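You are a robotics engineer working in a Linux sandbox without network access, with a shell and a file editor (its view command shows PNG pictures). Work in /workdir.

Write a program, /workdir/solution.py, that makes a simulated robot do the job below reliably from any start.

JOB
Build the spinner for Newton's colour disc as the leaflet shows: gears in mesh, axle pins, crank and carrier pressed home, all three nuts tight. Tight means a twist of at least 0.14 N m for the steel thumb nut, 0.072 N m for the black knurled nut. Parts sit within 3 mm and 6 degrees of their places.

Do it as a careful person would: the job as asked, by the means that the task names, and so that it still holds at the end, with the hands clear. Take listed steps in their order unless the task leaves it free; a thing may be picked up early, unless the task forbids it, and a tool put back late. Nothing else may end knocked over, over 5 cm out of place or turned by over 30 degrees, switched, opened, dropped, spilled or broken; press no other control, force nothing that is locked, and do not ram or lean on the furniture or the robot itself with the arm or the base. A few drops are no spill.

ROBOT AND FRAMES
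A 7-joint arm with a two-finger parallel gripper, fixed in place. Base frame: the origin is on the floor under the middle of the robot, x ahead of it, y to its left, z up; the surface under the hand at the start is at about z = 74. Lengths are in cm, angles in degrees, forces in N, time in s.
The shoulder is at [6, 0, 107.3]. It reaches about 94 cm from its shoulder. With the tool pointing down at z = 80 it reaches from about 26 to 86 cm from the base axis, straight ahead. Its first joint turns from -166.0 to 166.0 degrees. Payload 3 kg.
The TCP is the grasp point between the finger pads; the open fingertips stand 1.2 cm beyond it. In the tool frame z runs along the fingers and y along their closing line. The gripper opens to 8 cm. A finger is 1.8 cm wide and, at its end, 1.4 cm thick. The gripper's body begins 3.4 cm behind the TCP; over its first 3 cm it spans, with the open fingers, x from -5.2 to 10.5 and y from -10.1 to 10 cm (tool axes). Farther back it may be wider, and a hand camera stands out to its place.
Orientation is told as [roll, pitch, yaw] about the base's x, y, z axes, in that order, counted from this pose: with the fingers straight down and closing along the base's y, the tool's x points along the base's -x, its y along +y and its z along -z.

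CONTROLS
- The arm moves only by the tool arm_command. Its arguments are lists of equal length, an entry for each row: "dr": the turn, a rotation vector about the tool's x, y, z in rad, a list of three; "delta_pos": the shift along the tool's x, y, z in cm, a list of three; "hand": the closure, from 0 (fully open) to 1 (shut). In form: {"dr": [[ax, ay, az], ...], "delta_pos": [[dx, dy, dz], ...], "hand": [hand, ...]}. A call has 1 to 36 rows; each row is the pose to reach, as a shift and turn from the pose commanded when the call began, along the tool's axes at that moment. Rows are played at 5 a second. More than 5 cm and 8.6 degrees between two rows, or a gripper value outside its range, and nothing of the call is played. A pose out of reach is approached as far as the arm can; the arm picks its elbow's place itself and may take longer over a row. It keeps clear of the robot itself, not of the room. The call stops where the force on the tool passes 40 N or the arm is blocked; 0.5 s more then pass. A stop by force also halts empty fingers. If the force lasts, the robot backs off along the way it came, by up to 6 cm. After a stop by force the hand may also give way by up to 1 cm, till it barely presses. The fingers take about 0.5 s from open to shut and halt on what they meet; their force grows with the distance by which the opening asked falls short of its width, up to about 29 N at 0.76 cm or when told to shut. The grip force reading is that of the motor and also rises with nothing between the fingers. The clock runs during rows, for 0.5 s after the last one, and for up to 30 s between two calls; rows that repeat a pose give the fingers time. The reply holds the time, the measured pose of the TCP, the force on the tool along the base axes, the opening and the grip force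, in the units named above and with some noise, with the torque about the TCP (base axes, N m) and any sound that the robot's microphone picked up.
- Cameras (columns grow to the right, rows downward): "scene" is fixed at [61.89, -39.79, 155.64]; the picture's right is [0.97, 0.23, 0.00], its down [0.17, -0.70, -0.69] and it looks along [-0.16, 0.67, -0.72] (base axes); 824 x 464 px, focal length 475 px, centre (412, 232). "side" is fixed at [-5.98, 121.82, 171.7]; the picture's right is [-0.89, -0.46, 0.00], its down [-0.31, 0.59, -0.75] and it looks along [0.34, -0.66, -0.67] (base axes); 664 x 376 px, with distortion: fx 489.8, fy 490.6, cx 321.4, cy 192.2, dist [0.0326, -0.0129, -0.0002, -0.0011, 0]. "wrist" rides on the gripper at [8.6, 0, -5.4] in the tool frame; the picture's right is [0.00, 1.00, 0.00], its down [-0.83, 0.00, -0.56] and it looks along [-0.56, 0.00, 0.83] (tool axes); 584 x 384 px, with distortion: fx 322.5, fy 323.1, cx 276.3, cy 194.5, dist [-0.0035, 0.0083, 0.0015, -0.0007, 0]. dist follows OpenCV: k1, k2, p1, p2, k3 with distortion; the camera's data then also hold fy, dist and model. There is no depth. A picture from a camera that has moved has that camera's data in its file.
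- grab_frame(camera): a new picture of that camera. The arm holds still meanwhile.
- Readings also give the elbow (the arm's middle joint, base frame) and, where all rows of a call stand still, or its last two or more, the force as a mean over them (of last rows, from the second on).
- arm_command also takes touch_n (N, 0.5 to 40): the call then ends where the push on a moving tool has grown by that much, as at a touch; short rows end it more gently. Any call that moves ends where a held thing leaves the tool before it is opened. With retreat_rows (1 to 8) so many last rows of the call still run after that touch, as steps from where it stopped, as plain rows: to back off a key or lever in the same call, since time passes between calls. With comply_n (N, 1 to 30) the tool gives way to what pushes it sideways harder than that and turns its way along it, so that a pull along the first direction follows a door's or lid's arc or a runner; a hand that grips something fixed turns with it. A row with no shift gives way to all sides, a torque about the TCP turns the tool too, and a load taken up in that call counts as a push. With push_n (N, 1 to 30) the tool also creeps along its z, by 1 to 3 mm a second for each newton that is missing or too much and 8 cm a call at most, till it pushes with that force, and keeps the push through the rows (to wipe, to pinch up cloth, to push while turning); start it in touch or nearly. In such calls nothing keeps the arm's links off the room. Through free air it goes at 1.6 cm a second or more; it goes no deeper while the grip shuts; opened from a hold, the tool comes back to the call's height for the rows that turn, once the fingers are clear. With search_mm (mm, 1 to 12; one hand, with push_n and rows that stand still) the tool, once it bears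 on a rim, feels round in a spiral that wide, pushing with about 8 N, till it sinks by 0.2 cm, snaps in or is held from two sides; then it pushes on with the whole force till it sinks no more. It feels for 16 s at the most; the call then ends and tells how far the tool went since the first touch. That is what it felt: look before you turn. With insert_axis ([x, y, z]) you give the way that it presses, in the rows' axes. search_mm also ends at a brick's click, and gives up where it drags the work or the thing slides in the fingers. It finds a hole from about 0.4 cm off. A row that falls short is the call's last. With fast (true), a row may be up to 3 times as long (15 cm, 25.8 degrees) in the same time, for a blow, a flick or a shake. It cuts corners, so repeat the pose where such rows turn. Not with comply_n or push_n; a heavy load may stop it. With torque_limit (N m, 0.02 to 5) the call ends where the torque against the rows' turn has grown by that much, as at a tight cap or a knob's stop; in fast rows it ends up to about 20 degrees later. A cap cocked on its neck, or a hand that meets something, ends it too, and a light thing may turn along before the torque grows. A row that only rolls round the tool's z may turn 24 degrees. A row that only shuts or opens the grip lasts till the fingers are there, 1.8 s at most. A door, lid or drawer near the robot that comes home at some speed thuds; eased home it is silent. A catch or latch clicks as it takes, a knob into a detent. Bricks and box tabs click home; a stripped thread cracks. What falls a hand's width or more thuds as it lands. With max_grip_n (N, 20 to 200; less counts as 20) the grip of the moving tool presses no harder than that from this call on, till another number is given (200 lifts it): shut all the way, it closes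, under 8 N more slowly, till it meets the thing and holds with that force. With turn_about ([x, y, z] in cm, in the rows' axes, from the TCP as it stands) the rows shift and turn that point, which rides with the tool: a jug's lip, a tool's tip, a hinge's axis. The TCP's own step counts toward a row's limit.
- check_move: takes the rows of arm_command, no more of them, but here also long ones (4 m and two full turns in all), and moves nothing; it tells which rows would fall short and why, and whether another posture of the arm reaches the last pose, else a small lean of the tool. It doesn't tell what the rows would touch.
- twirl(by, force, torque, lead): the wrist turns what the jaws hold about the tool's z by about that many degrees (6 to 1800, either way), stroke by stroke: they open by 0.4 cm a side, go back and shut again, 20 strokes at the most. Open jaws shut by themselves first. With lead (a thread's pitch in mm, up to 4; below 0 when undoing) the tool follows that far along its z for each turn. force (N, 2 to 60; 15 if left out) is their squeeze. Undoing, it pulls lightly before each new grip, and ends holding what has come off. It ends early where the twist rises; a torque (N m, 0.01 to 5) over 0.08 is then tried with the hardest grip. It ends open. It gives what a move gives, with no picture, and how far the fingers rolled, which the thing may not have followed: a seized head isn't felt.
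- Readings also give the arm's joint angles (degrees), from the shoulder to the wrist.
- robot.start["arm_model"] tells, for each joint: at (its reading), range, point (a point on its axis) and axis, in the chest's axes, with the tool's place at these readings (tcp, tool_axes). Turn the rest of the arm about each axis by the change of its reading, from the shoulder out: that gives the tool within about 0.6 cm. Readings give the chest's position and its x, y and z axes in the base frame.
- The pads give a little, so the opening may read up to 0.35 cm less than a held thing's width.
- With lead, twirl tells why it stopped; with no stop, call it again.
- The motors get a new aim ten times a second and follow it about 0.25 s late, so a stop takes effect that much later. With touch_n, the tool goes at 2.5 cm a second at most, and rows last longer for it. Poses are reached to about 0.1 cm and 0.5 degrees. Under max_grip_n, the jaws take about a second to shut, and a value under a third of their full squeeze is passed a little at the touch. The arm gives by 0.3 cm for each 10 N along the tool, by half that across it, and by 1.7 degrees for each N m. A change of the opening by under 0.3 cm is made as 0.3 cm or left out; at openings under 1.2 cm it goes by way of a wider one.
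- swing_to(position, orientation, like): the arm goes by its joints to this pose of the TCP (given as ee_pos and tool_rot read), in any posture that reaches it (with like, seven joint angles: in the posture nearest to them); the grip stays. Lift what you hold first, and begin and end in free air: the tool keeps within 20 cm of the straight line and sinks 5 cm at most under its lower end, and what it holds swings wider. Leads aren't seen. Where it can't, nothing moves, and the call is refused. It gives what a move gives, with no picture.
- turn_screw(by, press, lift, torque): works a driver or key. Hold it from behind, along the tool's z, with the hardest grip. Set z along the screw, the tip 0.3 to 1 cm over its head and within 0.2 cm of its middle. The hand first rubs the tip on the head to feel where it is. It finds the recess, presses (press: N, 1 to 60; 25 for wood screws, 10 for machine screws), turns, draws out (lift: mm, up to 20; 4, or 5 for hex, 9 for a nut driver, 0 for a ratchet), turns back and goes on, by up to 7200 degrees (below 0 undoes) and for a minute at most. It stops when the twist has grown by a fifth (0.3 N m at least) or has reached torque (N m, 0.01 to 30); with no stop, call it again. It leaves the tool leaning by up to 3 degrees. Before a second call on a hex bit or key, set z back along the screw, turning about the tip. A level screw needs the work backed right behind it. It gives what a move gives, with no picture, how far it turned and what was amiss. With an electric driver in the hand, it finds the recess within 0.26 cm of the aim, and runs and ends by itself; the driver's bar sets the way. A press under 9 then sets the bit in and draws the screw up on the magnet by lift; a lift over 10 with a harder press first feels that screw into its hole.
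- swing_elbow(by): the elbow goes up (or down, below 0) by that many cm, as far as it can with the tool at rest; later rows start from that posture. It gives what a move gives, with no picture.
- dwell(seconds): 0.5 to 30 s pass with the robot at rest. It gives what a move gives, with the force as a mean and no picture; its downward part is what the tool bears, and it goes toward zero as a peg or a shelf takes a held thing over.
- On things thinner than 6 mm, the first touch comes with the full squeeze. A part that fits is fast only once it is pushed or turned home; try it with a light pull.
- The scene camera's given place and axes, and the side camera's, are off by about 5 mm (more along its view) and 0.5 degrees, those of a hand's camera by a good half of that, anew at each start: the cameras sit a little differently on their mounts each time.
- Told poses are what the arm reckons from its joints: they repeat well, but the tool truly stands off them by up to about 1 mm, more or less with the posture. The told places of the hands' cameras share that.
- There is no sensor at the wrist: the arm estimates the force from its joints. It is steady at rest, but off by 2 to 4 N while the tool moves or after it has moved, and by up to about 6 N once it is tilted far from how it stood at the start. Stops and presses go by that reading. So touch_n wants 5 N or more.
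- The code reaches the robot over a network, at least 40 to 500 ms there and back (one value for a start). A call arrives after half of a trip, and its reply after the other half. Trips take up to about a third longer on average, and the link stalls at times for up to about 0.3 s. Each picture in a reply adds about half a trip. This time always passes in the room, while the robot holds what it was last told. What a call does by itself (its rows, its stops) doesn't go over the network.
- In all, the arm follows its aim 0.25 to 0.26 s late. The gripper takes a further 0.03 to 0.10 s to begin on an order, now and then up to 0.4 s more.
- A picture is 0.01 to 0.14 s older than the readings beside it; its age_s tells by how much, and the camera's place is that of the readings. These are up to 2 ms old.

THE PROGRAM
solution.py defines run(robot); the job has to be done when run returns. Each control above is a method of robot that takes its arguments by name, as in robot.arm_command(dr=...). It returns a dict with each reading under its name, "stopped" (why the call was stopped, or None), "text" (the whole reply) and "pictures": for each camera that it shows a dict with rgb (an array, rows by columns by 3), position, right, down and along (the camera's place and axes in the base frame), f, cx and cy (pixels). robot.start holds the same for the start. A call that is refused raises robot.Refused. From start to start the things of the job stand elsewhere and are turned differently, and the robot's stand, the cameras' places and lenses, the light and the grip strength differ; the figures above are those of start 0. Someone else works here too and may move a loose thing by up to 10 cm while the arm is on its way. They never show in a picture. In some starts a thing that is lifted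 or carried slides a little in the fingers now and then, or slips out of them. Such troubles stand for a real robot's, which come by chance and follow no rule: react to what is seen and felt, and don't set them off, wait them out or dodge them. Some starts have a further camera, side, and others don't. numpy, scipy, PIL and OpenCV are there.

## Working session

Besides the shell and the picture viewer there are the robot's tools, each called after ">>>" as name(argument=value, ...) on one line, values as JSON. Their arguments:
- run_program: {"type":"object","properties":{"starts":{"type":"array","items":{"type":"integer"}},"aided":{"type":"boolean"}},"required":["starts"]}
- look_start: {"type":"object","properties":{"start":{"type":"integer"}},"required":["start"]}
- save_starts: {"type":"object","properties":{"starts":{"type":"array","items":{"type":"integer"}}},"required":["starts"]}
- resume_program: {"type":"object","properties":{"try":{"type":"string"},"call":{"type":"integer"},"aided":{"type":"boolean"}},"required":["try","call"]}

Start 0 reads:
time_s: 0.0
ee_pos: [20.34, 33.41, 108.89]
tool_rot: [-0.1, -0.1, 0.2]
wrist_force: [0.0, 0.0, 0.0]
wrist_torque: [0.0, 0.0, 0.0]
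opening: 8.0
finger_force: 0.1
joint angles: [66.6, -33.9, 0.2, 148.5, 0.0, 65.4, 66.6]
elbow: [1.71, -9.91, 138.1]
chest position: [-0.0, -0.02, 107.29]
chest axes: [[1.0, 0.0, 0.0], [0.0, 1.0, 0.0], [0.0, 0.0, 1.0]]
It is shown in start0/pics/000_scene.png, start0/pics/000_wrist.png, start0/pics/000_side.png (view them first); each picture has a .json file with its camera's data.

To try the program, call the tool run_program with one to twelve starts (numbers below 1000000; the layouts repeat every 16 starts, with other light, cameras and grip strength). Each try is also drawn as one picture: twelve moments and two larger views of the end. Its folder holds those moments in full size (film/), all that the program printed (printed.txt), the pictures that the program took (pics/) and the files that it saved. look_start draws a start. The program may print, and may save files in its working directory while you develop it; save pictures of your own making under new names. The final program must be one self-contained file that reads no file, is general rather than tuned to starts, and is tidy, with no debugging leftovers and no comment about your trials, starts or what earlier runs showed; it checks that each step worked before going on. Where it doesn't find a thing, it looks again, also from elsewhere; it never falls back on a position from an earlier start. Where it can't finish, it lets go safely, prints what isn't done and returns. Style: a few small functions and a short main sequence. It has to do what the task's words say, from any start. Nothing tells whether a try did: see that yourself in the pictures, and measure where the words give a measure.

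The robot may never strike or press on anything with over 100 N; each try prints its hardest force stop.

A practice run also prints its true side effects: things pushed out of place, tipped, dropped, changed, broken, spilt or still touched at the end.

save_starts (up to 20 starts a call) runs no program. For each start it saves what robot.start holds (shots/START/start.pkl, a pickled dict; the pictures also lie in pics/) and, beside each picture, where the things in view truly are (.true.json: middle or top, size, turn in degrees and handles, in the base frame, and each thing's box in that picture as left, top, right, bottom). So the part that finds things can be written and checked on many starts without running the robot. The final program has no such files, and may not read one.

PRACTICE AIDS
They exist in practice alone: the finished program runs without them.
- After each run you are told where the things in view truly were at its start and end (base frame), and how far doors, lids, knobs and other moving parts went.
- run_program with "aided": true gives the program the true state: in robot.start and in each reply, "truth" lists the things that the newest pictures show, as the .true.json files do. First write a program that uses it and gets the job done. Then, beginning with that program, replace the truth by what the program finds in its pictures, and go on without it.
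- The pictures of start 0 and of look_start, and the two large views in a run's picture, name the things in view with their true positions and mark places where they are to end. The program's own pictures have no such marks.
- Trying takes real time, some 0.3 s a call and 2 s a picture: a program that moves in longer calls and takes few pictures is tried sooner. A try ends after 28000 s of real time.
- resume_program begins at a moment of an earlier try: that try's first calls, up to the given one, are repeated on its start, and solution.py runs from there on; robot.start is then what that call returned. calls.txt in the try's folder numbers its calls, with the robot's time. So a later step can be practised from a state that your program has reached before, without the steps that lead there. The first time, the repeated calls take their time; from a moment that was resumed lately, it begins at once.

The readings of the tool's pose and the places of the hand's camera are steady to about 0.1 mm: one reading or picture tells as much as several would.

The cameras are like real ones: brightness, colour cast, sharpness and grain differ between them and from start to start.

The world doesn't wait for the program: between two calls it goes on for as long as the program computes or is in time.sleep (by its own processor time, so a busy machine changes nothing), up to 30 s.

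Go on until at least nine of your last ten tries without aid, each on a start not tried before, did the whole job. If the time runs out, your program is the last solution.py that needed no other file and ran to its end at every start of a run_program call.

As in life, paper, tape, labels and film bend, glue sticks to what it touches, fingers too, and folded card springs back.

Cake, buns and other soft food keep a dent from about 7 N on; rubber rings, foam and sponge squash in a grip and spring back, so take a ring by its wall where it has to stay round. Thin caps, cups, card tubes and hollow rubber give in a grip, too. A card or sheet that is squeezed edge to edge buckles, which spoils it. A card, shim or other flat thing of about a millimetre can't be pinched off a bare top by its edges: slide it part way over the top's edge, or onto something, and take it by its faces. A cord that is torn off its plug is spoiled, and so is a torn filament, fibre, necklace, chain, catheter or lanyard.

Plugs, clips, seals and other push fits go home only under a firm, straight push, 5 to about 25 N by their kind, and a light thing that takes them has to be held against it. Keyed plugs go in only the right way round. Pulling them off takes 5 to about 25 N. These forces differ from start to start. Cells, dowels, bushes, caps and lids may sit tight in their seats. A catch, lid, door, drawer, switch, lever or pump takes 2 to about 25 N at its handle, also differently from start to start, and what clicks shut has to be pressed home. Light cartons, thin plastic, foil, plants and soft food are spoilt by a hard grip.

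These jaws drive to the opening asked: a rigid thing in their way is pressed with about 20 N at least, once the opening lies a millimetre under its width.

```bash
cd /workdir; ls -laR . | head -60; cat start0/pics/*.json; nproc; free -g; python3 --version
```

```text
.:
total 16
drwxr-xr-x  4 agent agent 4096 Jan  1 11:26 .
drwxr-xr-x 22 root  root  4096 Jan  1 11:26 ..
drwxr-xr-x  2 agent agent 4096 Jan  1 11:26 pics
drwxr-xr-x  3 agent agent 4096 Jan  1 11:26 start0

./pics:
total 8
drwxr-xr-x 2 agent agent 4096 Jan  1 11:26 .
drwxr-xr-x 4 agent agent 4096 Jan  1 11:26 ..

./start0:
total 12
drwxr-xr-x 3 agent agent 4096 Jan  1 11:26 .
drwxr-xr-x 4 agent agent 4096 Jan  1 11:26 ..
drwxr-xr-x 2 agent agent 4096 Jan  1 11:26 pics

./start0/pics:
total 1260
drwxr-xr-x 2 agent agent   4096 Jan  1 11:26 .
drwxr-xr-x 3 agent agent   4096 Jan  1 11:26 ..
-rw-r--r-- 1 agent agent    195 Jan  1  1970 000_scene.json
-rw-r--r-- 1 agent agent 599907 Jan  1  1970 000_scene.png
-rw-r--r-- 1 agent agent    277 Jan  1  1970 000_side.json
-rw-r--r-- 1 agent agent 339324 Jan  1  1970 000_side.png
-rw-r--r-- 1 agent agent    272 Jan  1  1970 000_wrist.json
-rw-r--r-- 1 agent agent 327186 Jan  1  1970 000_wrist.png
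{"position": [61.89, -39.79, 155.64], "right": [0.9736, 0.2283, 0.0], "down": [0.1653, -0.7049, -0.6898], "along": [-0.1575, 0.6716, -0.724], "f": 475.3, "cx": 412.0, "cy": 232.0, "age_s": 0.031}{"position": [-5.98, 121.82, 171.7], "right": [-0.8885, -0.4589, 0.0], "down": [-0.3055, 0.5915, -0.7462], "along": [0.3424, -0.6629, -0.6658], "f": 489.8, "cx": 321.4, "cy": 192.2, "fy": 490.6, "dist": [0.0326, -0.0129, -0.0002, -0.0011, 0], "model": "radial", "age_s": 0.042}{"position": [11.76, 33.41, 114.33], "right": [-0.0027, 1.0, -0.0028], "down": [0.827, 0.0038, 0.5621], "along": [0.5621, -0.0007, -0.827], "f": 322.5, "cx": 276.3, "cy": 194.5, "fy": 323.1, "dist": [-0.0035, 0.0083, 0.0015, -0.0007, 0], "model": "radial", "age_s": 0.035}2
               total        used        free      shared  buff/cache   available
Mem:               3           0           3           0           0           3
Swap:              0           0           0
Python 3.13.15
```

View /workdir/start0/pics/000_scene.png

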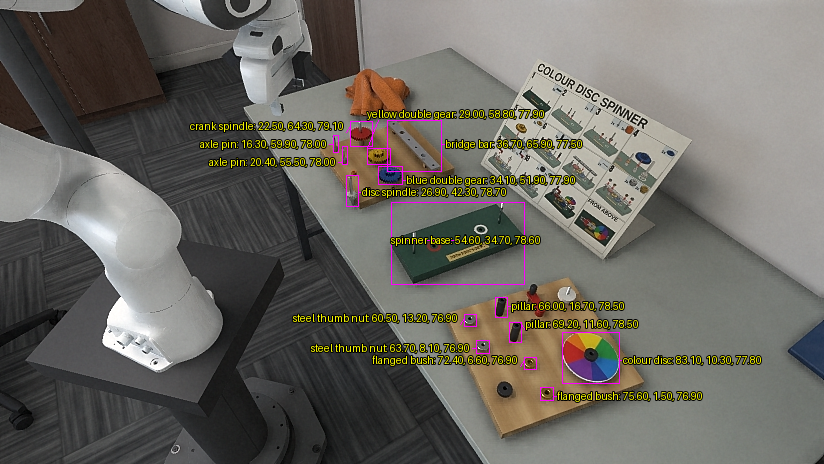

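View /workdir/start0/pics/000_wrist.png

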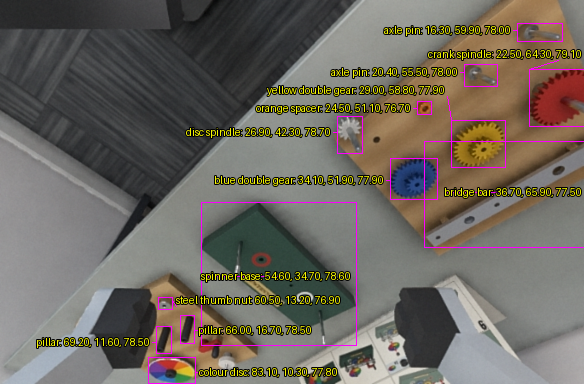

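View /workdir/start0/pics/000_side.png

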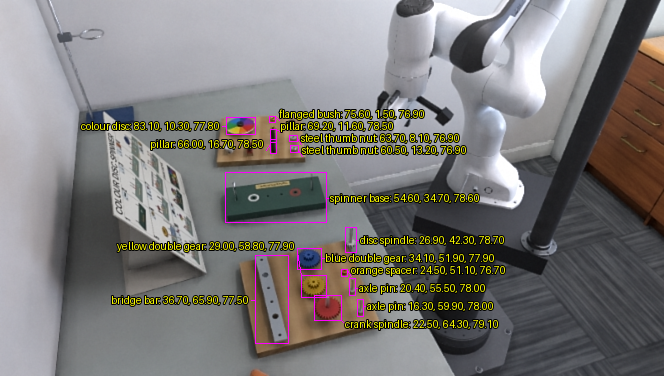

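>>> save_starts(starts=[0,1,2,3,4,5,6,7,8,9,10,11,12,13,14,15])

```text
shots/0: start.pkl, pics/000_scene.true.json, pics/000_wrist.true.json, pics/000_side.true.json
shots/1: start.pkl, pics/000_scene.true.json, pics/000_wrist.true.json, pics/000_side.true.json
shots/2: start.pkl, pics/000_scene.true.json, pics/000_wrist.true.json, pics/000_side.true.json
shots/3: start.pkl, pics/000_scene.true.json, pics/000_wrist.true.json, pics/000_side.true.json
shots/4: start.pkl, pics/000_scene.true.json, pics/000_wrist.true.json, pics/000_side.true.json
shots/5: start.pkl, pics/000_scene.true.json, pics/000_wrist.true.json, pics/000_side.true.json
shots/6: start.pkl, pics/000_scene.true.json, pics/000_wrist.true.json, pics/000_side.true.json
shots/7: start.pkl, pics/000_scene.true.json, pics/000_wrist.true.json, pics/000_side.true.json
shots/8: start.pkl, pics/000_scene.true.json, pics/000_wrist.true.json, pics/000_side.true.json
shots/9: start.pkl, pics/000_scene.true.json, pics/000_wrist.true.json, pics/000_side.true.json
shots/10: start.pkl, pics/000_scene.true.json, pics/000_wrist.true.json, pics/000_side.true.json
shots/11: start.pkl, pics/000_scene.true.json, pics/000_wrist.true.json, pics/000_side.true.json
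shots/12: start.pkl, pics/000_scene.true.json, pics/000_wrist.true.json, pics/000_side.true.json
shots/13: start.pkl, pics/000_scene.true.json, pics/000_wrist.true.json, pics/000_side.true.json
shots/14: start.pkl, pics/000_scene.true.json, pics/000_wrist.true.json, pics/000_side.true.json
shots/15: start.pkl, pics/000_scene.true.json, pics/000_wrist.true.json, pics/000_side.true.json
```

```bash
cd /workdir; ls -la shots/0 shots/0/pics; cat shots/0/pics/000_scene.true.json; echo; python3 -c "
import pickle
d=pickle.load(open('shots/0/start.pkl','rb'))
for k,v in d.items():
    if k=='pictures':
        for c,p in v.items(): print(c,{a:(b if a!='rgb' else b.shape) for a,b in p.items()})
    else: print(k,v)
"; pip list 2>/dev/null
```

```text
shots/0:
total 2524
drwxr-xr-x  3 agent agent    4096 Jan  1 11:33 .
drwxr-xr-x 18 agent agent    4096 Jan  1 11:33 ..
drwxr-xr-x  2 agent agent    4096 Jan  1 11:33 pics
-rw-r--r--  1 agent agent 2572027 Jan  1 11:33 start.pkl

shots/0/pics:
total 1244
drwxr-xr-x 2 agent agent   4096 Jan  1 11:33 .
drwxr-xr-x 3 agent agent   4096 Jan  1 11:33 ..
-rw-r--r-- 1 agent agent    195 Jan  1  1970 000_scene.json
-rw-r--r-- 1 agent agent 591893 Jan  1  1970 000_scene.png
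-rw-r--r-- 1 agent agent   2612 Jan  1  1970 000_scene.true.json
-rw-r--r-- 1 agent agent    277 Jan  1  1970 000_side.json
-rw-r--r-- 1 agent agent 323591 Jan  1  1970 000_side.png
-rw-r--r-- 1 agent agent   2612 Jan  1  1970 000_side.true.json
-rw-r--r-- 1 agent agent    272 Jan  1  1970 000_wrist.json
-rw-r--r-- 1 agent agent 316702 Jan  1  1970 000_wrist.png
-rw-r--r-- 1 agent agent   2549 Jan  1  1970 000_wrist.true.json
{"time_s": 0.0, "things": [{"name": "spinner base", "centre": [54.6, 34.7, 78.6], "size": [28.0, 12.0, 9.3], "yaw": 38.0, "tilt": 0, "foot_top_z": [74.0, 83.3], "box": [391, 202, 524, 284]}, {"name": "pillar", "centre": [66.0, 16.7, 78.5], "size": [1.6, 1.6, 4.6], "yaw": -148.0, "tilt": 0, "foot_top_z": [76.2, 80.8], "box": [495, 297, 507, 317]}, {"name": "flanged bush", "centre": [72.4, 6.6, 76.9], "size": [2.0, 2.0, 1.4], "yaw": -148.0, "tilt": 0, "foot_top_z": [76.2, 77.5], "box": [524, 357, 536, 369]}, {"name": "pillar", "centre": [69.2, 11.6, 78.5], "size": [1.6, 1.6, 4.6], "yaw": -148.0, "tilt": 0, "foot_top_z": [76.2, 80.8], "box": [509, 322, 521, 342]}, {"name": "flanged bush", "centre": [75.6, 1.5, 76.9], "size": [2.0, 2.0, 1.4], "yaw": -148.0, "tilt": 0, "foot_top_z": [76.2, 77.5], "box": [540, 387, 553, 400]}, {"name": "orange spacer", "centre": [24.5, 51.1, 76.7], "size": [1.4, 1.4, 1.0], "yaw": -137.0, "tilt": 0, "foot_top_z": [76.2, 77.2]}, {"name": "crank spindle", "centre": [22.5, 64.3, 79.1], "size": [6.0, 6.0, 9.3], "yaw": -47.0, "tilt": 0, "foot_top_z": [74.5, 83.8], "box": [350, 121, 372, 146]}, {"name": "disc spindle", "centre": [26.9, 42.3, 78.7], "size": [2.7, 2.7, 9.3], "yaw": -32.0, "tilt": 0, "foot_top_z": [74.0, 83.3], "box": [346, 175, 358, 206]}, {"name": "blue double gear", "centre": [34.1, 51.9, 77.9], "size": [6.0, 6.0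, 1.9], "yaw": -47.0, "tilt": 0, "foot_top_z": [77.0, 78.9], "box": [378, 166, 402, 184]}, {"name": "yellow double gear", "centre": [29.0, 58.8, 77.9], "size": [6.0, 6.0, 1.9], "yaw": -47.0, "tilt": 0, "foot_top_z": [77.0, 78.9], "box": [367, 148, 390, 164]}, {"name": "bridge bar", "centre": [36.7, 65.9, 77.5], "size": [24.6, 2.8, 0.6], "yaw": -47.0, "tilt": 0, "foot_top_z": [77.2, 77.8], "box": [387, 120, 441, 171]}, {"name": "colour disc", "centre": [83.1, 10.3, 77.8], "size": [10.0, 10.0, 1.2], "yaw": -148.0, "tilt": 0, "foot_top_z": [77.2, 78.4], "box": [562, 332, 619, 383]}, {"name": "axle pin", "centre": [16.3, 59.9, 78.0], "size": [1.4, 1.4, 6.8], "yaw": -137.0, "tilt": 0, "foot_top_z": [74.6, 81.3], "box": [333, 135, 338, 152]}, {"name": "steel thumb nut", "centre": [60.5, 13.2, 76.9], "size": [2.2, 2.2, 1.4], "yaw": -148.0, "tilt": 0, "foot_top_z": [76.2, 77.6], "box": [464, 314, 476, 326]}, {"name": "axle pin", "centre": [20.4, 55.5, 78.0], "size": [1.4, 1.4, 6.8], "yaw": -137.0, "tilt": 0, "foot_top_z": [74.6, 81.3], "box": [342, 146, 347, 164]}, {"name": "steel thumb nut", "centre": [63.7, 8.1, 76.9], "size": [2.2, 2.2, 1.4], "yaw": -148.0, "tilt": 0, "foot_top_z": [76.2, 77.6], "box": [476, 340, 489, 353]}]}
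stopped None
text time_s: 0.0
ee_pos: [20.34, 33.41, 108.89]
tool_rot: [-0.1, -0.1, 0.2]
wrist_force: [0.0, 0.0, 0.0]
wrist_torque: [0.0, 0.0, 0.0]
opening: 8.0
finger_force: 0.1
joint angles: [66.6, -33.9, 0.2, 148.5, 0.0, 65.4, 66.6]
elbow: [1.71, -9.91, 138.1]
chest position: [-0.0, -0.02, 107.29]
chest axes: [[1.0, 0.0, 0.0], [0.0, 1.0, 0.0], [0.0, 0.0, 1.0]]
time_s 0.0
ee_pos [20.34, 33.41, 108.89]
tool_rot [-0.1, -0.1, 0.2]
wrist_force [0.0, 0.0, 0.0]
wrist_torque [0.0, 0.0, 0.0]
opening 8.0
finger_force 0.1
joint angles [66.6, -33.9, 0.2, 148.5, 0.0, 65.4, 66.6]
elbow [1.71, -9.91, 138.1]
chest position [-0.0, -0.02, 107.29]
chest axes [[1.0, 0.0, 0.0], [0.0, 1.0, 0.0], [0.0, 0.0, 1.0]]
scene {'position': array([ 61.89, -39.79, 155.64]), 'right': array([0.9736, 0.2283, 0.    ]), 'down': array([ 0.1653, -0.7049, -0.6898]), 'along': array([-0.1575,  0.6716, -0.724 ]), 'f': 475.3, 'cx': 412.0, 'cy': 232.0, 'age_s': 0.031, 'rgb': (464, 824, 3)}
wrist {'position': array([ 11.76,  33.41, 114.33]), 'right': array([-0.0027,  1.    , -0.0028]), 'down': array([0.827 , 0.0038, 0.5621]), 'along': array([ 5.621e-01, -7.000e-04, -8.270e-01]), 'f': 322.5, 'cx': 276.3, 'cy': 194.5, 'fy': 323.1, 'dist': array([-0.0035,  0.0083,  0.0015, -0.0007,  0.    ]), 'model': 'radial', 'age_s': 0.035, 'rgb': (384, 584, 3)}
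side {'position': array([ -5.98, 121.82, 171.7 ]), 'right': array([-0.8885, -0.4589,  0.    ]), 'down': array([-0.3055,  0.5915, -0.7462]), 'along': array([ 0.3424, -0.6629, -0.6658]), 'f': 489.8, 'cx': 321.4, 'cy': 192.2, 'fy': 490.6, 'dist': array([ 0.0326, -0.0129, -0.0002, -0.0011,  0.    ]), 'model': 'radial', 'age_s': 0.042, 'rgb': (376, 664, 3)}
arm_model {'at': [66.63, -33.87, 0.19, 148.5, 0.0, 65.44, 66.63], 'range': [[-164.0, 164.0], [-99.0, 99.0], [-164.0, 164.0], [6.0, 174.0], [-164.0, 164.0], [-33.0, 179.0], [-209.0, 119.0]], 'point': [[6.0, 0.0, 0.0], [6.0, 0.0, 0.0], [-0.99, -16.16, 26.24], [1.71, -9.87, 30.84], [16.84, 25.37, 22.33], [16.84, 25.37, 22.33], [20.32, 33.43, 11.61]], 'axis': [[0.0, 0.0, 1.0], [-0.9179, 0.3967, 0.0], [-0.2211, -0.5115, 0.8303], [-0.919, 0.3942, -0.0018], [0.359, 0.8351, -0.4169], [-0.919, 0.3942, -0.0018], [0.0011, -0.002, -1.0]], 'slides': [False, False, False, False, False, False, False], 'tcp': [20.33, 33.41, 1.61], 'tool_axes': [[-1.0, -0.0026, -0.0011], [-0.0026, 1.0, -0.002], [0.0011, -0.002, -1.0]]}
```

```bash
cd /workdir; python3 -c "
import numpy, scipy, cv2, PIL
print(numpy.__version__, scipy.__version__, cv2.__version__, PIL.__version__)
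"; python3 -c "import matplotlib; print(matplotlib.__version__)"; python3 -c "import sklearn"; python3 -c "import torch"; which gcc g++ cc; 
python3 - <<'E'
import json,pickle,glob
for s in range(16):
    d=pickle.load(open(f'shots/{s}/start.pkl','rb'))
    print('==',s,d['ee_pos'],d['tool_rot'],list(d['pictures']),d['pictures']['scene']['position'],d['pictures']['scene']['rgb'].shape,d['pictures']['wrist']['rgb'].shape,d['pictures']['wrist']['f'], d['chest position'])
    t=json.load(open(f'shots/{s}/pics/000_scene.true.json'))
    for x in t['things']:
        print('   ',x['name'],x['centre'],x['size'],x['yaw'],x['foot_top_z'])
E
```

```text
2.3.5 1.16.1 4.12.0 12.3.0
== 0 [20.34, 33.41, 108.89] [-0.1, -0.1, 0.2] ['scene', 'wrist', 'side'] [ 61.89 -39.79 155.64] (464, 824, 3) (384, 584, 3) 322.5 [-0.0, -0.02, 107.29]
    spinner base [54.6, 34.7, 78.6] [28.0, 12.0, 9.3] 38.0 [74.0, 83.3]
    pillar [66.0, 16.7, 78.5] [1.6, 1.6, 4.6] -148.0 [76.2, 80.8]
    flanged bush [72.4, 6.6, 76.9] [2.0, 2.0, 1.4] -148.0 [76.2, 77.5]
    pillar [69.2, 11.6, 78.5] [1.6, 1.6, 4.6] -148.0 [76.2, 80.8]
    flanged bush [75.6, 1.5, 76.9] [2.0, 2.0, 1.4] -148.0 [76.2, 77.5]
    orange spacer [24.5, 51.1, 76.7] [1.4, 1.4, 1.0] -137.0 [76.2, 77.2]
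    crank spindle [22.5, 64.3, 79.1] [6.0, 6.0, 9.3] -47.0 [74.5, 83.8]
    disc spindle [26.9, 42.3, 78.7] [2.7, 2.7, 9.3] -32.0 [74.0, 83.3]
    blue double gear [34.1, 51.9, 77.9] [6.0, 6.0, 1.9] -47.0 [77.0, 78.9]
    yellow double gear [29.0, 58.8, 77.9] [6.0, 6.0, 1.9] -47.0 [77.0, 78.9]
    bridge bar [36.7, 65.9, 77.5] [24.6, 2.8, 0.6] -47.0 [77.2, 77.8]
    colour disc [83.1, 10.3, 77.8] [10.0, 10.0, 1.2] -148.0 [77.2, 78.4]
    axle pin [16.3, 59.9, 78.0] [1.4, 1.4, 6.8] -137.0 [74.6, 81.3]
    steel thumb nut [60.5, 13.2, 76.9] [2.2, 2.2, 1.4] -148.0 [76.2, 77.6]
    axle pin [20.4, 55.5, 78.0] [1.4, 1.4, 6.8] -137.0 [74.6, 81.3]
    steel thumb nut [63.7, 8.1, 76.9] [2.2, 2.2, 1.4] -148.0 [76.2, 77.6]
== 1 [12.97, 36.48, 106.04] [-0.1, 0.0, 0.0] ['scene', 'wrist', 'side'] [ 38.61   3.73 181.52] (464, 824, 3) (384, 584, 3) 322.5 [0.01, -0.0, 107.32]
    spinner base [56.6, 41.0, 78.6] [28.0, 12.0, 9.3] -121.0 [74.0, 83.3]
    pillar [67.8, 24.1, 78.5] [1.6, 1.6, 4.6] -123.0 [76.2, 80.8]
    flanged bush [77.8, 17.5, 76.9] [2.0, 2.0, 1.4] -123.0 [76.2, 77.5]
    pillar [72.8, 20.8, 78.5] [1.6, 1.6, 4.6] -123.0 [76.2, 80.8]
    flanged bush [82.9, 14.2, 76.9] [2.0, 2.0, 1.4] -123.0 [76.2, 77.5]
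    orange spacer [26.1, 54.4, 76.7] [1.4, 1.4, 1.0] -131.0 [76.2, 77.2]
    crank spindle [22.8, 67.3, 79.1] [6.0, 6.0, 9.3] -41.0 [74.5, 83.8]
    disc spindle [31.0, 50.1, 79.1] [2.7, 2.7, 9.3] -41.0 [74.5, 83.8]
    blue double gear [35.5, 56.1, 77.9] [6.0, 6.0, 1.9] -41.0 [77.0, 78.9]
    yellow double gear [29.8, 62.5, 77.9] [6.0, 6.0, 1.9] -41.0 [77.0, 78.9]
    bridge bar [36.8, 70.3, 77.5] [24.6, 2.8, 0.6] -41.0 [77.2, 77.8]
    colour disc [86.0, 25.3, 77.8] [10.0, 10.0, 1.2] -123.0 [77.2, 78.4]
    axle pin [17.1, 62.4, 78.0] [1.4, 1.4, 6.8] -131.0 [74.6, 81.3]
    steel thumb nut [64.2, 18.7, 76.9] [2.2, 2.2, 1.4] -123.0 [76.2, 77.6]
    axle pin [21.6, 58.4, 78.0] [1.4, 1.4, 6.8] -131.0 [74.6, 81.3]
    steel thumb nut [69.3, 15.4, 76.9] [2.2, 2.2, 1.4] -123.0 [76.2, 77.6]
== 2 [1.03, 44.83, 103.2] [0.0, 0.1, -0.1] ['scene', 'wrist', 'side'] [ 24.25  31.23 187.83] (464, 824, 3) (384, 584, 3) 322.5 [-0.0, -0.01, 107.3]
    spinner base [53.8, 58.3, 78.6] [28.0, 12.0, 9.3] 60.0 [74.0, 83.3]
    pillar [60.6, 35.5, 78.5] [1.6, 1.6, 4.6] -146.0 [76.2, 80.8]
    flanged bush [67.3, 25.6, 76.9] [2.0, 2.0, 1.4] -146.0 [76.2, 77.5]
    pillar [64.0, 30.6, 78.5] [1.6, 1.6, 4.6] -146.0 [76.2, 80.8]
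    flanged bush [70.7, 20.6, 76.9] [2.0, 2.0, 1.4] -146.0 [76.2, 77.5]
    orange spacer [16.5, 66.8, 76.7] [1.4, 1.4, 1.0] -139.0 [76.2, 77.2]
    crank spindle [14.8, 80.0, 79.1] [6.0, 6.0, 9.3] -49.0 [74.5, 83.8]
    disc spindle [12.0, 65.1, 78.7] [2.7, 2.7, 9.3] -13.0 [74.0, 83.3]
    blue double gear [26.1, 67.3, 77.9] [6.0, 6.0, 1.9] -49.0 [77.0, 78.9]
    yellow double gear [21.2, 74.3, 77.9] [6.0, 6.0, 1.9] -49.0 [77.0, 78.9]
    bridge bar [29.1, 81.2, 77.5] [24.6, 2.8, 0.6] -49.0 [77.2, 77.8]
    colour disc [77.8, 29.7, 77.8] [10.0, 10.0, 1.2] -146.0 [77.2, 78.4]
    axle pin [8.6, 75.8, 78.0] [1.4, 1.4, 6.8] -139.0 [74.6, 81.3]
    steel thumb nut [55.2, 31.9, 76.9] [2.2, 2.2, 1.4] -146.0 [76.2, 77.6]
    axle pin [12.5, 71.3, 78.0] [1.4, 1.4, 6.8] -139.0 [74.6, 81.3]
    steel thumb nut [58.6, 26.9, 76.9] [2.2, 2.2, 1.4] -146.0 [76.2, 77.6]
== 3 [21.02, 38.69, 106.29] [0.0, 0.0, 0.0] ['scene', 'wrist', 'side'] [ 51.03 -30.38 158.68] (464, 824, 3) (384, 584, 3) 322.5 [0.0, -0.02, 107.29]
    spinner base [46.3, 43.3, 78.6] [28.0, 12.0, 9.3] 64.0 [74.0, 83.3]
    pillar [55.8, 20.0, 78.5] [1.6, 1.6, 4.6] -131.0 [76.2, 80.8]
    flanged bush [64.9, 12.1, 76.9] [2.0, 2.0, 1.4] -131.0 [76.2, 77.5]
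    pillar [60.3, 16.1, 78.5] [1.6, 1.6, 4.6] -131.0 [76.2, 80.8]
    flanged bush [69.4, 8.2, 76.9] [2.0, 2.0, 1.4] -131.0 [76.2, 77.5]
    orange spacer [16.4, 54.3, 76.7] [1.4, 1.4, 1.0] -146.0 [76.2, 77.2]
    crank spindle [16.6, 67.6, 79.1] [6.0, 6.0, 9.3] -56.0 [74.5, 83.8]
    disc spindle [20.0, 48.9, 79.1] [2.7, 2.7, 9.3] -56.0 [74.5, 83.8]
    blue double gear [26.0, 53.5, 77.9] [6.0, 6.0, 1.9] -56.0 [77.0, 78.9]
    yellow double gear [22.1, 61.1, 77.9] [6.0, 6.0, 1.9] -56.0 [77.0, 78.9]
    bridge bar [30.8, 66.9, 77.5] [24.6, 2.8, 0.6] -56.0 [77.2, 77.8]
    colour disc [74.0, 18.8, 77.8] [10.0, 10.0, 1.2] -131.0 [77.2, 78.4]
    axle pin [9.8, 64.3, 78.0] [1.4, 1.4, 6.8] -146.0 [74.6, 81.3]
    steel thumb nut [51.5, 15.1, 76.9] [2.2, 2.2, 1.4] -131.0 [76.2, 77.6]
    axle pin [13.1, 59.3, 78.0] [1.4, 1.4, 6.8] -146.0 [74.6, 81.3]
    steel thumb nut [56.1, 11.2, 76.9] [2.2, 2.2, 1.4] -131.0 [76.2, 77.6]
== 4 [42.15, 35.97, 106.8] [0.0, 0.0, 0.0] ['scene', 'wrist', 'side'] [ 49.75 -27.23 171.65] (464, 824, 3) (384, 584, 3) 322.5 [0.01, 0.0, 107.29]
    spinner base [50.7, 39.6, 78.6] [28.0, 12.0, 9.3] 27.0 [74.0, 83.3]
    pillar [64.6, 21.9, 78.5] [1.6, 1.6, 4.6] -146.0 [76.2, 80.8]
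    flanged bush [71.3, 11.9, 76.9] [2.0, 2.0, 1.4] -146.0 [76.2, 77.5]
    pillar [67.9, 16.9, 78.5] [1.6, 1.6, 4.6] -146.0 [76.2, 80.8]
    flanged bush [74.6, 6.9, 76.9] [2.0, 2.0, 1.4] -146.0 [76.2, 77.5]
    orange spacer [15.1, 54.0, 76.7] [1.4, 1.4, 1.0] -140.0 [76.2, 77.2]
    crank spindle [13.9, 67.2, 79.1] [6.0, 6.0, 9.3] -50.0 [74.5, 83.8]
    disc spindle [19.3, 48.9, 79.1] [2.7, 2.7, 9.3] -50.0 [74.5, 83.8]
    blue double gear [24.7, 54.1, 77.9] [6.0, 6.0, 1.9] -50.0 [77.0, 78.9]
    yellow double gear [20.1, 61.3, 77.9] [6.0, 6.0, 1.9] -50.0 [77.0, 78.9]
    bridge bar [28.2, 68.0, 77.5] [24.6, 2.8, 0.6] -50.0 [77.2, 77.8]
    colour disc [81.8, 15.9, 77.8] [10.0, 10.0, 1.2] -146.0 [77.2, 78.4]
    axle pin [7.5, 63.2, 78.0] [1.4, 1.4, 6.8] -140.0 [74.6, 81.3]
    steel thumb nut [59.2, 18.3, 76.9] [2.2, 2.2, 1.4] -146.0 [76.2, 77.6]
    axle pin [11.3, 58.6, 78.0] [1.4, 1.4, 6.8] -140.0 [74.6, 81.3]
    steel thumb nut [62.5, 13.3, 76.9] [2.2, 2.2, 1.4] -146.0 [76.2, 77.6]
== 5 [39.63, 27.82, 99.47] [0.0, 0.0, 0.1] ['scene', 'wrist', 'side'] [-39.67  49.8  150.4 ] (464, 824, 3) (384, 584, 3) 322.5 [-0.03, -0.01, 107.3]
    spinner base [47.3, 53.9, 78.6] [28.0, 12.0, 9.3] -58.0 [74.0, 83.3]
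    pillar [58.0, 29.1, 78.5] [1.6, 1.6, 4.6] -144.0 [76.2, 80.8]
    flanged bush [65.1, 19.4, 76.9] [2.0, 2.0, 1.4] -144.0 [76.2, 77.5]
    pillar [61.5, 24.2, 78.5] [1.6, 1.6, 4.6] -144.0 [76.2, 80.8]
    flanged bush [68.6, 14.5, 76.9] [2.0, 2.0, 1.4] -144.0 [76.2, 77.5]
    orange spacer [20.1, 65.9, 76.7] [1.4, 1.4, 1.0] -126.0 [76.2, 77.2]
    crank spindle [15.6, 78.4, 79.1] [6.0, 6.0, 9.3] -36.0 [74.5, 83.8]
    disc spindle [25.4, 62.1, 79.1] [2.7, 2.7, 9.3] -36.0 [74.5, 83.8]
    blue double gear [29.4, 68.5, 77.9] [6.0, 6.0, 1.9] -36.0 [77.0, 78.9]
    yellow double gear [23.1, 74.2, 77.9] [6.0, 6.0, 1.9] -36.0 [77.0, 78.9]
    bridge bar [29.2, 82.8, 77.5] [24.6, 2.8, 0.6] -36.0 [77.2, 77.8]
    colour disc [75.4, 23.8, 77.8] [10.0, 10.0, 1.2] -144.0 [77.2, 78.4]
    axle pin [10.4, 72.9, 78.0] [1.4, 1.4, 6.8] -126.0 [74.6, 81.3]
    steel thumb nut [52.8, 25.3, 76.9] [2.2, 2.2, 1.4] -144.0 [76.2, 77.6]
    axle pin [15.3, 69.4, 78.0] [1.4, 1.4, 6.8] -126.0 [74.6, 81.3]
    steel thumb nut [56.3, 20.4, 76.9] [2.2, 2.2, 1.4] -144.0 [76.2, 77.6]
== 6 [31.48, 43.28, 100.55] [0.0, 0.0, 0.1] ['scene', 'wrist', 'side'] [ 36.95 -34.42 153.47] (464, 824, 3) (384, 584, 3) 322.5 [-0.01, -0.01, 107.33]
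    spinner base [43.7, 50.6, 78.6] [28.0, 12.0, 9.3] 128.0 [74.0, 83.3]
    pillar [54.1, 26.8, 78.5] [1.6, 1.6, 4.6] -132.0 [76.2, 80.8]
    flanged bush [63.0, 18.7, 76.9] [2.0, 2.0, 1.4] -132.0 [76.2, 77.5]
    pillar [58.6, 22.7, 78.5] [1.6, 1.6, 4.6] -132.0 [76.2, 80.8]
    flanged bush [67.4, 14.6, 76.9] [2.0, 2.0, 1.4] -132.0 [76.2, 77.5]
    orange spacer [8.5, 59.6, 76.7] [1.4, 1.4, 1.0] -123.0 [76.2, 77.2]
    crank spindle [3.5, 71.9, 79.1] [6.0, 6.0, 9.3] -33.0 [74.5, 83.8]
    disc spindle [14.0, 56.1, 79.1] [2.7, 2.7, 9.3] -33.0 [74.5, 83.8]
    blue double gear [17.7, 62.6, 77.9] [6.0, 6.0, 1.9] -33.0 [77.0, 78.9]
    yellow double gear [11.1, 68.1, 77.9] [6.0, 6.0, 1.9] -33.0 [77.0, 78.9]
    bridge bar [16.9, 76.9, 77.5] [24.6, 2.8, 0.6] -33.0 [77.2, 77.8]
    colour disc [72.3, 25.1, 77.8] [10.0, 10.0, 1.2] -132.0 [77.2, 78.4]
    axle pin [-1.5, 66.2, 78.0] [1.4, 1.4, 6.8] -123.0 [74.6, 81.3]
    steel thumb nut [49.8, 22.0, 76.9] [2.2, 2.2, 1.4] -132.0 [76.2, 77.6]
    axle pin [3.5, 62.9, 78.0] [1.4, 1.4, 6.8] -123.0 [74.6, 81.3]
    steel thumb nut [54.2, 17.9, 76.9] [2.2, 2.2, 1.4] -132.0 [76.2, 77.6]
== 7 [36.68, 31.73, 105.61] [-0.1, 0.0, -0.1] ['scene', 'wrist', 'side'] [-43.62  51.61 145.71] (464, 824, 3) (384, 584, 3) 322.5 [0.0, 0.02, 107.29]
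    spinner base [41.9, 38.6, 78.6] [28.0, 12.0, 9.3] 18.0 [74.0, 83.3]
    pillar [59.0, 18.6, 78.5] [1.6, 1.6, 4.6] -120.0 [76.2, 80.8]
    flanged bush [69.4, 12.7, 76.9] [2.0, 2.0, 1.4] -120.0 [76.2, 77.5]
    pillar [64.2, 15.7, 78.5] [1.6, 1.6, 4.6] -120.0 [76.2, 80.8]
    flanged bush [74.7, 9.7, 76.9] [2.0, 2.0, 1.4] -120.0 [76.2, 77.5]
    orange spacer [14.5, 55.7, 76.7] [1.4, 1.4, 1.0] -138.0 [76.2, 77.2]
    crank spindle [12.6, 68.9, 79.1] [6.0, 6.0, 9.3] -48.0 [74.5, 83.8]
    disc spindle [18.9, 50.9, 79.1] [2.7, 2.7, 9.3] -48.0 [74.5, 83.8]
    blue double gear [24.1, 56.3, 77.9] [6.0, 6.0, 1.9] -48.0 [77.0, 78.9]
    yellow double gear [19.1, 63.2, 77.9] [6.0, 6.0, 1.9] -48.0 [77.0, 78.9]
    bridge bar [26.9, 70.3, 77.5] [24.6, 2.8, 0.6] -48.0 [77.2, 77.8]
    colour disc [77.1, 21.0, 77.8] [10.0, 10.0, 1.2] -120.0 [77.2, 78.4]
    axle pin [6.4, 64.5, 78.0] [1.4, 1.4, 6.8] -138.0 [74.6, 81.3]
    steel thumb nut [55.8, 13.0, 76.9] [2.2, 2.2, 1.4] -120.0 [76.2, 77.6]
    axle pin [10.5, 60.1, 78.0] [1.4, 1.4, 6.8] -138.0 [74.6, 81.3]
    steel thumb nut [61.0, 10.0, 76.9] [2.2, 2.2, 1.4] -120.0 [76.2, 77.6]
== 8 [11.5, 52.96, 100.05] [0.0, 0.0, 0.1] ['scene', 'wrist', 'side'] [ 76.17  -7.65 171.2 ] (464, 824, 3) (384, 584, 3) 322.5 [-0.01, 0.02, 107.29]
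    spinner base [60.3, 55.2, 78.6] [28.0, 12.0, 9.3] -132.0 [74.0, 83.3]
    pillar [72.1, 27.7, 78.5] [1.6, 1.6, 4.6] -119.0 [76.2, 80.8]
    flanged bush [82.5, 21.8, 76.9] [2.0, 2.0, 1.4] -119.0 [76.2, 77.5]
    pillar [77.3, 24.8, 78.5] [1.6, 1.6, 4.6] -119.0 [76.2, 80.8]
    flanged bush [87.8, 18.9, 76.9] [2.0, 2.0, 1.4] -119.0 [76.2, 77.5]
    orange spacer [30.8, 64.4, 76.7] [1.4, 1.4, 1.0] -130.0 [76.2, 77.2]
    crank spindle [27.3, 77.2, 79.1] [6.0, 6.0, 9.3] -40.0 [74.5, 83.8]
    disc spindle [32.7, 57.3, 78.7] [2.7, 2.7, 9.3] 89.0 [74.0, 83.3]
    blue double gear [40.2, 66.2, 77.9] [6.0, 6.0, 1.9] -40.0 [77.0, 78.9]
    yellow double gear [34.4, 72.5, 77.9] [6.0, 6.0, 1.9] -40.0 [77.0, 78.9]
    bridge bar [41.2, 80.5, 77.5] [24.6, 2.8, 0.6] -40.0 [77.2, 77.8]
    colour disc [90.1, 30.2, 77.8] [10.0, 10.0, 1.2] -119.0 [77.2, 78.4]
    axle pin [21.7, 72.1, 78.0] [1.4, 1.4, 6.8] -130.0 [74.6, 81.3]
    steel thumb nut [68.9, 22.1, 76.9] [2.2, 2.2, 1.4] -119.0 [76.2, 77.6]
    axle pin [26.2, 68.2, 78.0] [1.4, 1.4, 6.8] -130.0 [74.6, 81.3]
    steel thumb nut [74.1, 19.1, 76.9] [2.2, 2.2, 1.4] -119.0 [76.2, 77.6]
== 9 [44.46, 16.53, 104.55] [0.1, 0.0, 0.0] ['scene', 'wrist', 'side'] [-13.84  63.05 201.1 ] (464, 824, 3) (384, 584, 3) 322.5 [0.02, -0.01, 107.31]
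    spinner base [67.8, 37.0, 78.6] [28.0, 12.0, 9.3] 59.0 [74.0, 83.3]
    pillar [78.0, 19.2, 78.5] [1.6, 1.6, 4.6] -153.0 [76.2, 80.8]
    flanged bush [83.4, 8.5, 76.9] [2.0, 2.0, 1.4] -153.0 [76.2, 77.5]
    pillar [80.7, 13.9, 78.5] [1.6, 1.6, 4.6] -153.0 [76.2, 80.8]
    flanged bush [86.2, 3.2, 76.9] [2.0, 2.0, 1.4] -153.0 [76.2, 77.5]
    orange spacer [39.6, 46.1, 76.7] [1.4, 1.4, 1.0] -110.0 [76.2, 77.2]
    crank spindle [31.8, 56.9, 79.1] [6.0, 6.0, 9.3] -20.0 [74.5, 83.8]
    disc spindle [37.5, 42.2, 78.7] [2.7, 2.7, 9.3] -14.0 [74.0, 83.3]
    blue double gear [47.8, 51.1, 77.9] [6.0, 6.0, 1.9] -20.0 [77.0, 78.9]
    yellow double gear [40.2, 54.9, 77.9] [6.0, 6.0, 1.9] -20.0 [77.0, 78.9]
    bridge bar [43.8, 64.8, 77.5] [24.6, 2.8, 0.6] -20.0 [77.2, 77.8]
    colour disc [94.4, 11.3, 77.8] [10.0, 10.0, 1.2] -153.0 [77.2, 78.4]
    axle pin [28.3, 50.2, 78.0] [1.4, 1.4, 6.8] -110.0 [74.6, 81.3]
    steel thumb nut [72.2, 16.2, 76.9] [2.2, 2.2, 1.4] -153.0 [76.2, 77.6]
    axle pin [34.0, 48.2, 78.0] [1.4, 1.4, 6.8] -110.0 [74.6, 81.3]
    steel thumb nut [74.9, 10.9, 76.9] [2.2, 2.2, 1.4] -153.0 [76.2, 77.6]
== 10 [43.29, 33.55, 99.98] [0.0, 0.0, 0.0] ['scene', 'wrist', 'side'] [-29.94  37.87 154.91] (464, 824, 3) (384, 584, 3) 322.5 [-0.01, 0.01, 107.3]
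    spinner base [54.9, 46.9, 78.6] [28.0, 12.0, 9.3] -54.0 [74.0, 83.3]
    pillar [60.7, 20.0, 78.5] [1.6, 1.6, 4.6] -129.0 [76.2, 80.8]
    flanged bush [70.0, 12.4, 76.9] [2.0, 2.0, 1.4] -129.0 [76.2, 77.5]
    pillar [65.4, 16.2, 78.5] [1.6, 1.6, 4.6] -129.0 [76.2, 80.8]
    flanged bush [74.7, 8.7, 76.9] [2.0, 2.0, 1.4] -129.0 [76.2, 77.5]
    orange spacer [21.8, 60.5, 76.7] [1.4, 1.4, 1.0] -138.0 [76.2, 77.2]
    crank spindle [20.1, 73.7, 79.1] [6.0, 6.0, 9.3] -48.0 [74.5, 83.8]
    disc spindle [26.1, 55.6, 79.1] [2.7, 2.7, 9.3] -48.0 [74.5, 83.8]
    blue double gear [31.4, 61.0, 77.9] [6.0, 6.0, 1.9] -48.0 [77.0, 78.9]
    yellow double gear [26.5, 68.0, 77.9] [6.0, 6.0, 1.9] -48.0 [77.0, 78.9]
    bridge bar [34.3, 75.0, 77.5] [24.6, 2.8, 0.6] -48.0 [77.2, 77.8]
    colour disc [78.9, 19.4, 77.8] [10.0, 10.0, 1.2] -129.0 [77.2, 78.4]
    axle pin [13.8, 69.4, 78.0] [1.4, 1.4, 6.8] -138.0 [74.6, 81.3]
    steel thumb nut [56.6, 15.0, 76.9] [2.2, 2.2, 1.4] -129.0 [76.2, 77.6]
    axle pin [17.8, 65.0, 78.0] [1.4, 1.4, 6.8] -138.0 [74.6, 81.3]
    steel thumb nut [61.3, 11.2, 76.9] [2.2, 2.2, 1.4] -129.0 [76.2, 77.6]
== 11 [14.55, 43.32, 106.21] [0.0, 0.0, 0.0] ['scene', 'wrist', 'side'] [ 73.03 -29.1  165.12] (464, 824, 3) (384, 584, 3) 322.5 [0.01, 0.01, 107.31]
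    spinner base [62.1, 37.1, 78.6] [28.0, 12.0, 9.3] -148.0 [74.0, 83.3]
    pillar [61.3, 12.4, 78.5] [1.6, 1.6, 4.6] -132.0 [76.2, 80.8]
    flanged bush [70.2, 4.3, 76.9] [2.0, 2.0, 1.4] -132.0 [76.2, 77.5]
    pillar [65.8, 8.3, 78.5] [1.6, 1.6, 4.6] -132.0 [76.2, 80.8]
    flanged bush [74.7, 0.3, 76.9] [2.0, 2.0, 1.4] -132.0 [76.2, 77.5]
    orange spacer [19.6, 50.9, 76.7] [1.4, 1.4, 1.0] -127.0 [76.2, 77.2]
    crank spindle [15.3, 63.5, 79.1] [6.0, 6.0, 9.3] -37.0 [74.5, 83.8]
    disc spindle [44.6, 51.8, 75.2] [2.7, 2.7, 9.3] -168.0 [72.6, 77.8]
    blue double gear [28.9, 53.3, 77.9] [6.0, 6.0, 1.9] -37.0 [77.0, 78.9]
    yellow double gear [22.7, 59.2, 77.9] [6.0, 6.0, 1.9] -37.0 [77.0, 78.9]
    bridge bar [29.0, 67.6, 77.5] [24.6, 2.8, 0.6] -37.0 [77.2, 77.8]
    colour disc [79.5, 10.8, 77.8] [10.0, 10.0, 1.2] -132.0 [77.2, 78.4]
    axle pin [10.0, 58.1, 78.0] [1.4, 1.4, 6.8] -127.0 [74.6, 81.3]
    steel thumb nut [57.0, 7.6, 76.9] [2.2, 2.2, 1.4] -132.0 [76.2, 77.6]
    axle pin [14.8, 54.5, 78.0] [1.4, 1.4, 6.8] -127.0 [74.6, 81.3]
    steel thumb nut [61.4, 3.5, 76.9] [2.2, 2.2, 1.4] -132.0 [76.2, 77.6]
== 12 [13.48, 50.23, 108.07] [0.0, 0.0, 0.0] ['scene', 'wrist', 'side'] [ 76.4  -10.14 173.3 ] (464, 824, 3) (384, 584, 3) 322.5 [0.02, -0.0, 107.31]
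    spinner base [58.9, 47.7, 78.6] [28.0, 12.0, 9.3] 76.0 [74.0, 83.3]
    pillar [69.7, 26.8, 78.5] [1.6, 1.6, 4.6] -142.0 [76.2, 80.8]
    flanged bush [77.0, 17.3, 76.9] [2.0, 2.0, 1.4] -142.0 [76.2, 77.5]
    pillar [73.4, 22.1, 78.5] [1.6, 1.6, 4.6] -142.0 [76.2, 80.8]
    flanged bush [80.7, 12.5, 76.9] [2.0, 2.0, 1.4] -142.0 [76.2, 77.5]
    orange spacer [27.7, 61.5, 76.7] [1.4, 1.4, 1.0] -149.0 [76.2, 77.2]
    crank spindle [28.3, 74.8, 79.1] [6.0, 6.0, 9.3] -59.0 [74.5, 83.8]
    disc spindle [10.2, 66.0, 75.2] [2.7, 2.7, 9.3] -54.0 [73.0, 77.3]
    blue double gear [37.2, 60.3, 77.9] [6.0, 6.0, 1.9] -59.0 [77.0, 78.9]
    yellow double gear [33.6, 68.1, 77.9] [6.0, 6.0, 1.9] -59.0 [77.0, 78.9]
    bridge bar [42.6, 73.5, 77.5] [24.6, 2.8, 0.6] -59.0 [77.2, 77.8]
    colour disc [87.3, 22.0, 77.8] [10.0, 10.0, 1.2] -142.0 [77.2, 78.4]
    axle pin [21.4, 71.7, 78.0] [1.4, 1.4, 6.8] -149.0 [74.6, 81.3]
    steel thumb nut [64.5, 22.8, 76.9] [2.2, 2.2, 1.4] -142.0 [76.2, 77.6]
    axle pin [24.5, 66.6, 78.0] [1.4, 1.4, 6.8] -149.0 [74.6, 81.3]
    steel thumb nut [68.2, 18.1, 76.9] [2.2, 2.2, 1.4] -142.0 [76.2, 77.6]
== 13 [44.42, 11.81, 107.32] [0.0, 0.0, 0.0] ['scene', 'wrist', 'side'] [ 60.34 -14.34 172.93] (464, 824, 3) (384, 584, 3) 322.5 [-0.01, -0.0, 107.3]
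    spinner base [69.1, 44.1, 78.6] [28.0, 12.0, 9.3] -151.0 [74.0, 83.3]
    pillar [70.2, 21.9, 78.5] [1.6, 1.6, 4.6] -134.0 [76.2, 80.8]
    flanged bush [78.8, 13.6, 76.9] [2.0, 2.0, 1.4] -134.0 [76.2, 77.5]
    pillar [74.5, 17.7, 78.5] [1.6, 1.6, 4.6] -134.0 [76.2, 80.8]
    flanged bush [83.2, 9.4, 76.9] [2.0, 2.0, 1.4] -134.0 [76.2, 77.5]
    orange spacer [33.2, 57.6, 76.7] [1.4, 1.4, 1.0] -138.0 [76.2, 77.2]
    crank spindle [31.5, 70.8, 79.1] [6.0, 6.0, 9.3] -48.0 [74.5, 83.8]
    disc spindle [34.4, 49.6, 78.7] [2.7, 2.7, 9.3] 167.0 [74.0, 83.3]
    blue double gear [42.8, 58.1, 77.9] [6.0, 6.0, 1.9] -48.0 [77.0, 78.9]
    yellow double gear [37.9, 65.1, 77.9] [6.0, 6.0, 1.9] -48.0 [77.0, 78.9]
    bridge bar [45.7, 72.1, 77.5] [24.6, 2.8, 0.6] -48.0 [77.2, 77.8]
    colour disc [88.3, 19.8, 77.8] [10.0, 10.0, 1.2] -134.0 [77.2, 78.4]
    axle pin [25.2, 66.6, 78.0] [1.4, 1.4, 6.8] -138.0 [74.6, 81.3]
    steel thumb nut [65.7, 17.2, 76.9] [2.2, 2.2, 1.4] -134.0 [76.2, 77.6]
    axle pin [29.2, 62.1, 78.0] [1.4, 1.4, 6.8] -138.0 [74.6, 81.3]
    steel thumb nut [70.0, 13.0, 76.9] [2.2, 2.2, 1.4] -134.0 [76.2, 77.6]
== 14 [40.65, 0.74, 101.34] [0.0, 0.0, 0.1] ['scene', 'wrist', 'side'] [ 67.24 -24.86 168.71] (464, 824, 3) (384, 584, 3) 322.5 [0.0, -0.01, 107.3]
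    spinner base [56.5, 43.2, 78.6] [28.0, 12.0, 9.3] -77.0 [74.0, 83.3]
    pillar [70.0, 22.0, 78.5] [1.6, 1.6, 4.6] -129.0 [76.2, 80.8]
    flanged bush [79.3, 14.4, 76.9] [2.0, 2.0, 1.4] -129.0 [76.2, 77.5]
    pillar [74.6, 18.2, 78.5] [1.6, 1.6, 4.6] -129.0 [76.2, 80.8]
    flanged bush [83.9, 10.6, 76.9] [2.0, 2.0, 1.4] -129.0 [76.2, 77.5]
    crank spindle [18.6, 64.6, 79.1] [6.0, 6.0, 9.3] -48.0 [74.5, 83.8]
    disc spindle [24.7, 46.6, 79.1] [2.7, 2.7, 9.3] -48.0 [74.5, 83.8]
    blue double gear [30.0, 52.0, 77.9] [6.0, 6.0, 1.9] -48.0 [77.0, 78.9]
    yellow double gear [25.0, 59.0, 77.9] [6.0, 6.0, 1.9] -48.0 [77.0, 78.9]
    bridge bar [32.8, 66.0, 77.5] [24.6, 2.8, 0.6] -48.0 [77.2, 77.8]
    colour disc [88.2, 21.4, 77.8] [10.0, 10.0, 1.2] -129.0 [77.2, 78.4]
    axle pin [12.4, 60.4, 78.0] [1.4, 1.4, 6.8] -138.0 [74.6, 81.3]
    steel thumb nut [65.9, 17.0, 76.9] [2.2, 2.2, 1.4] -129.0 [76.2, 77.6]
    axle pin [16.4, 55.9, 78.0] [1.4, 1.4, 6.8] -138.0 [74.6, 81.3]
    steel thumb nut [70.5, 13.2, 76.9] [2.2, 2.2, 1.4] -129.0 [76.2, 77.6]
    red crank [75.4, 27.3, 78.4] [5.3, 1.8, 4.5] -39.0 [76.2, 80.7]
== 15 [38.47, 32.54, 98.83] [0.0, 0.0, 0.1] ['scene', 'wrist', 'side'] [104.72  18.24 170.42] (464, 824, 3) (384, 584, 3) 322.5 [0.0, -0.01, 107.3]
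    spinner base [55.2, 45.5, 78.6] [28.0, 12.0, 9.3] -97.0 [74.0, 83.3]
    pillar [63.3, 17.8, 78.5] [1.6, 1.6, 4.6] -123.0 [76.2, 80.8]
    flanged bush [73.4, 11.3, 76.9] [2.0, 2.0, 1.4] -123.0 [76.2, 77.5]
    pillar [68.4, 14.5, 78.5] [1.6, 1.6, 4.6] -123.0 [76.2, 80.8]
    flanged bush [78.4, 8.0, 76.9] [2.0, 2.0, 1.4] -123.0 [76.2, 77.5]
    orange spacer [25.1, 61.0, 76.7] [1.4, 1.4, 1.0] -142.0 [76.2, 77.2]
    crank spindle [24.2, 74.2, 79.1] [6.0, 6.0, 9.3] -52.0 [74.5, 83.8]
    disc spindle [21.0, 45.2, 75.0] [2.7, 2.7, 9.3] -59.0 [71.9, 78.1]
    blue double gear [34.7, 60.9, 77.9] [6.0, 6.0, 1.9] -52.0 [77.0, 78.9]
    yellow double gear [30.2, 68.2, 77.9] [6.0, 6.0, 1.9] -52.0 [77.0, 78.9]
    bridge bar [38.5, 74.7, 77.5] [24.6, 2.8, 0.6] -52.0 [77.2, 77.8]
    colour disc [81.5, 19.1, 77.8] [10.0, 10.0, 1.2] -123.0 [77.2, 78.4]
    axle pin [17.7, 70.4, 78.0] [1.4, 1.4, 6.8] -142.0 [74.6, 81.3]
    steel thumb nut [59.8, 12.4, 76.9] [2.2, 2.2, 1.4] -123.0 [76.2, 77.6]
    axle pin [21.4, 65.7, 78.0] [1.4, 1.4, 6.8] -142.0 [74.6, 81.3]
    steel thumb nut [64.8, 9.1, 76.9] [2.2, 2.2, 1.4] -123.0 [76.2, 77.6]Traceback (most recent call last):
  File "<string>", line 1, in <module>
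    import matplotlib; print(matplotlib.__version__)
    ^^^^^^^^^^^^^^^^^
ModuleNotFoundError: No module named 'matplotlib'
Traceback (most recent call last):
  File "<string>", line 1, in <module>
    import sklearn
ModuleNotFoundError: No module named 'sklearn'
Traceback (most recent call last):
  File "<string>", line 1, in <module>
    import torch
ModuleNotFoundError: No module named 'torch'
which: no gcc in (/usr/local/sbin:/usr/local/bin:/usr/sbin:/usr/bin:/sbin:/bin)
which: no g++ in (/usr/local/sbin:/usr/local/bin:/usr/sbin:/usr/bin:/sbin:/bin)
which: no cc in (/usr/local/sbin:/usr/local/bin:/usr/sbin:/usr/bin:/sbin:/bin)
```

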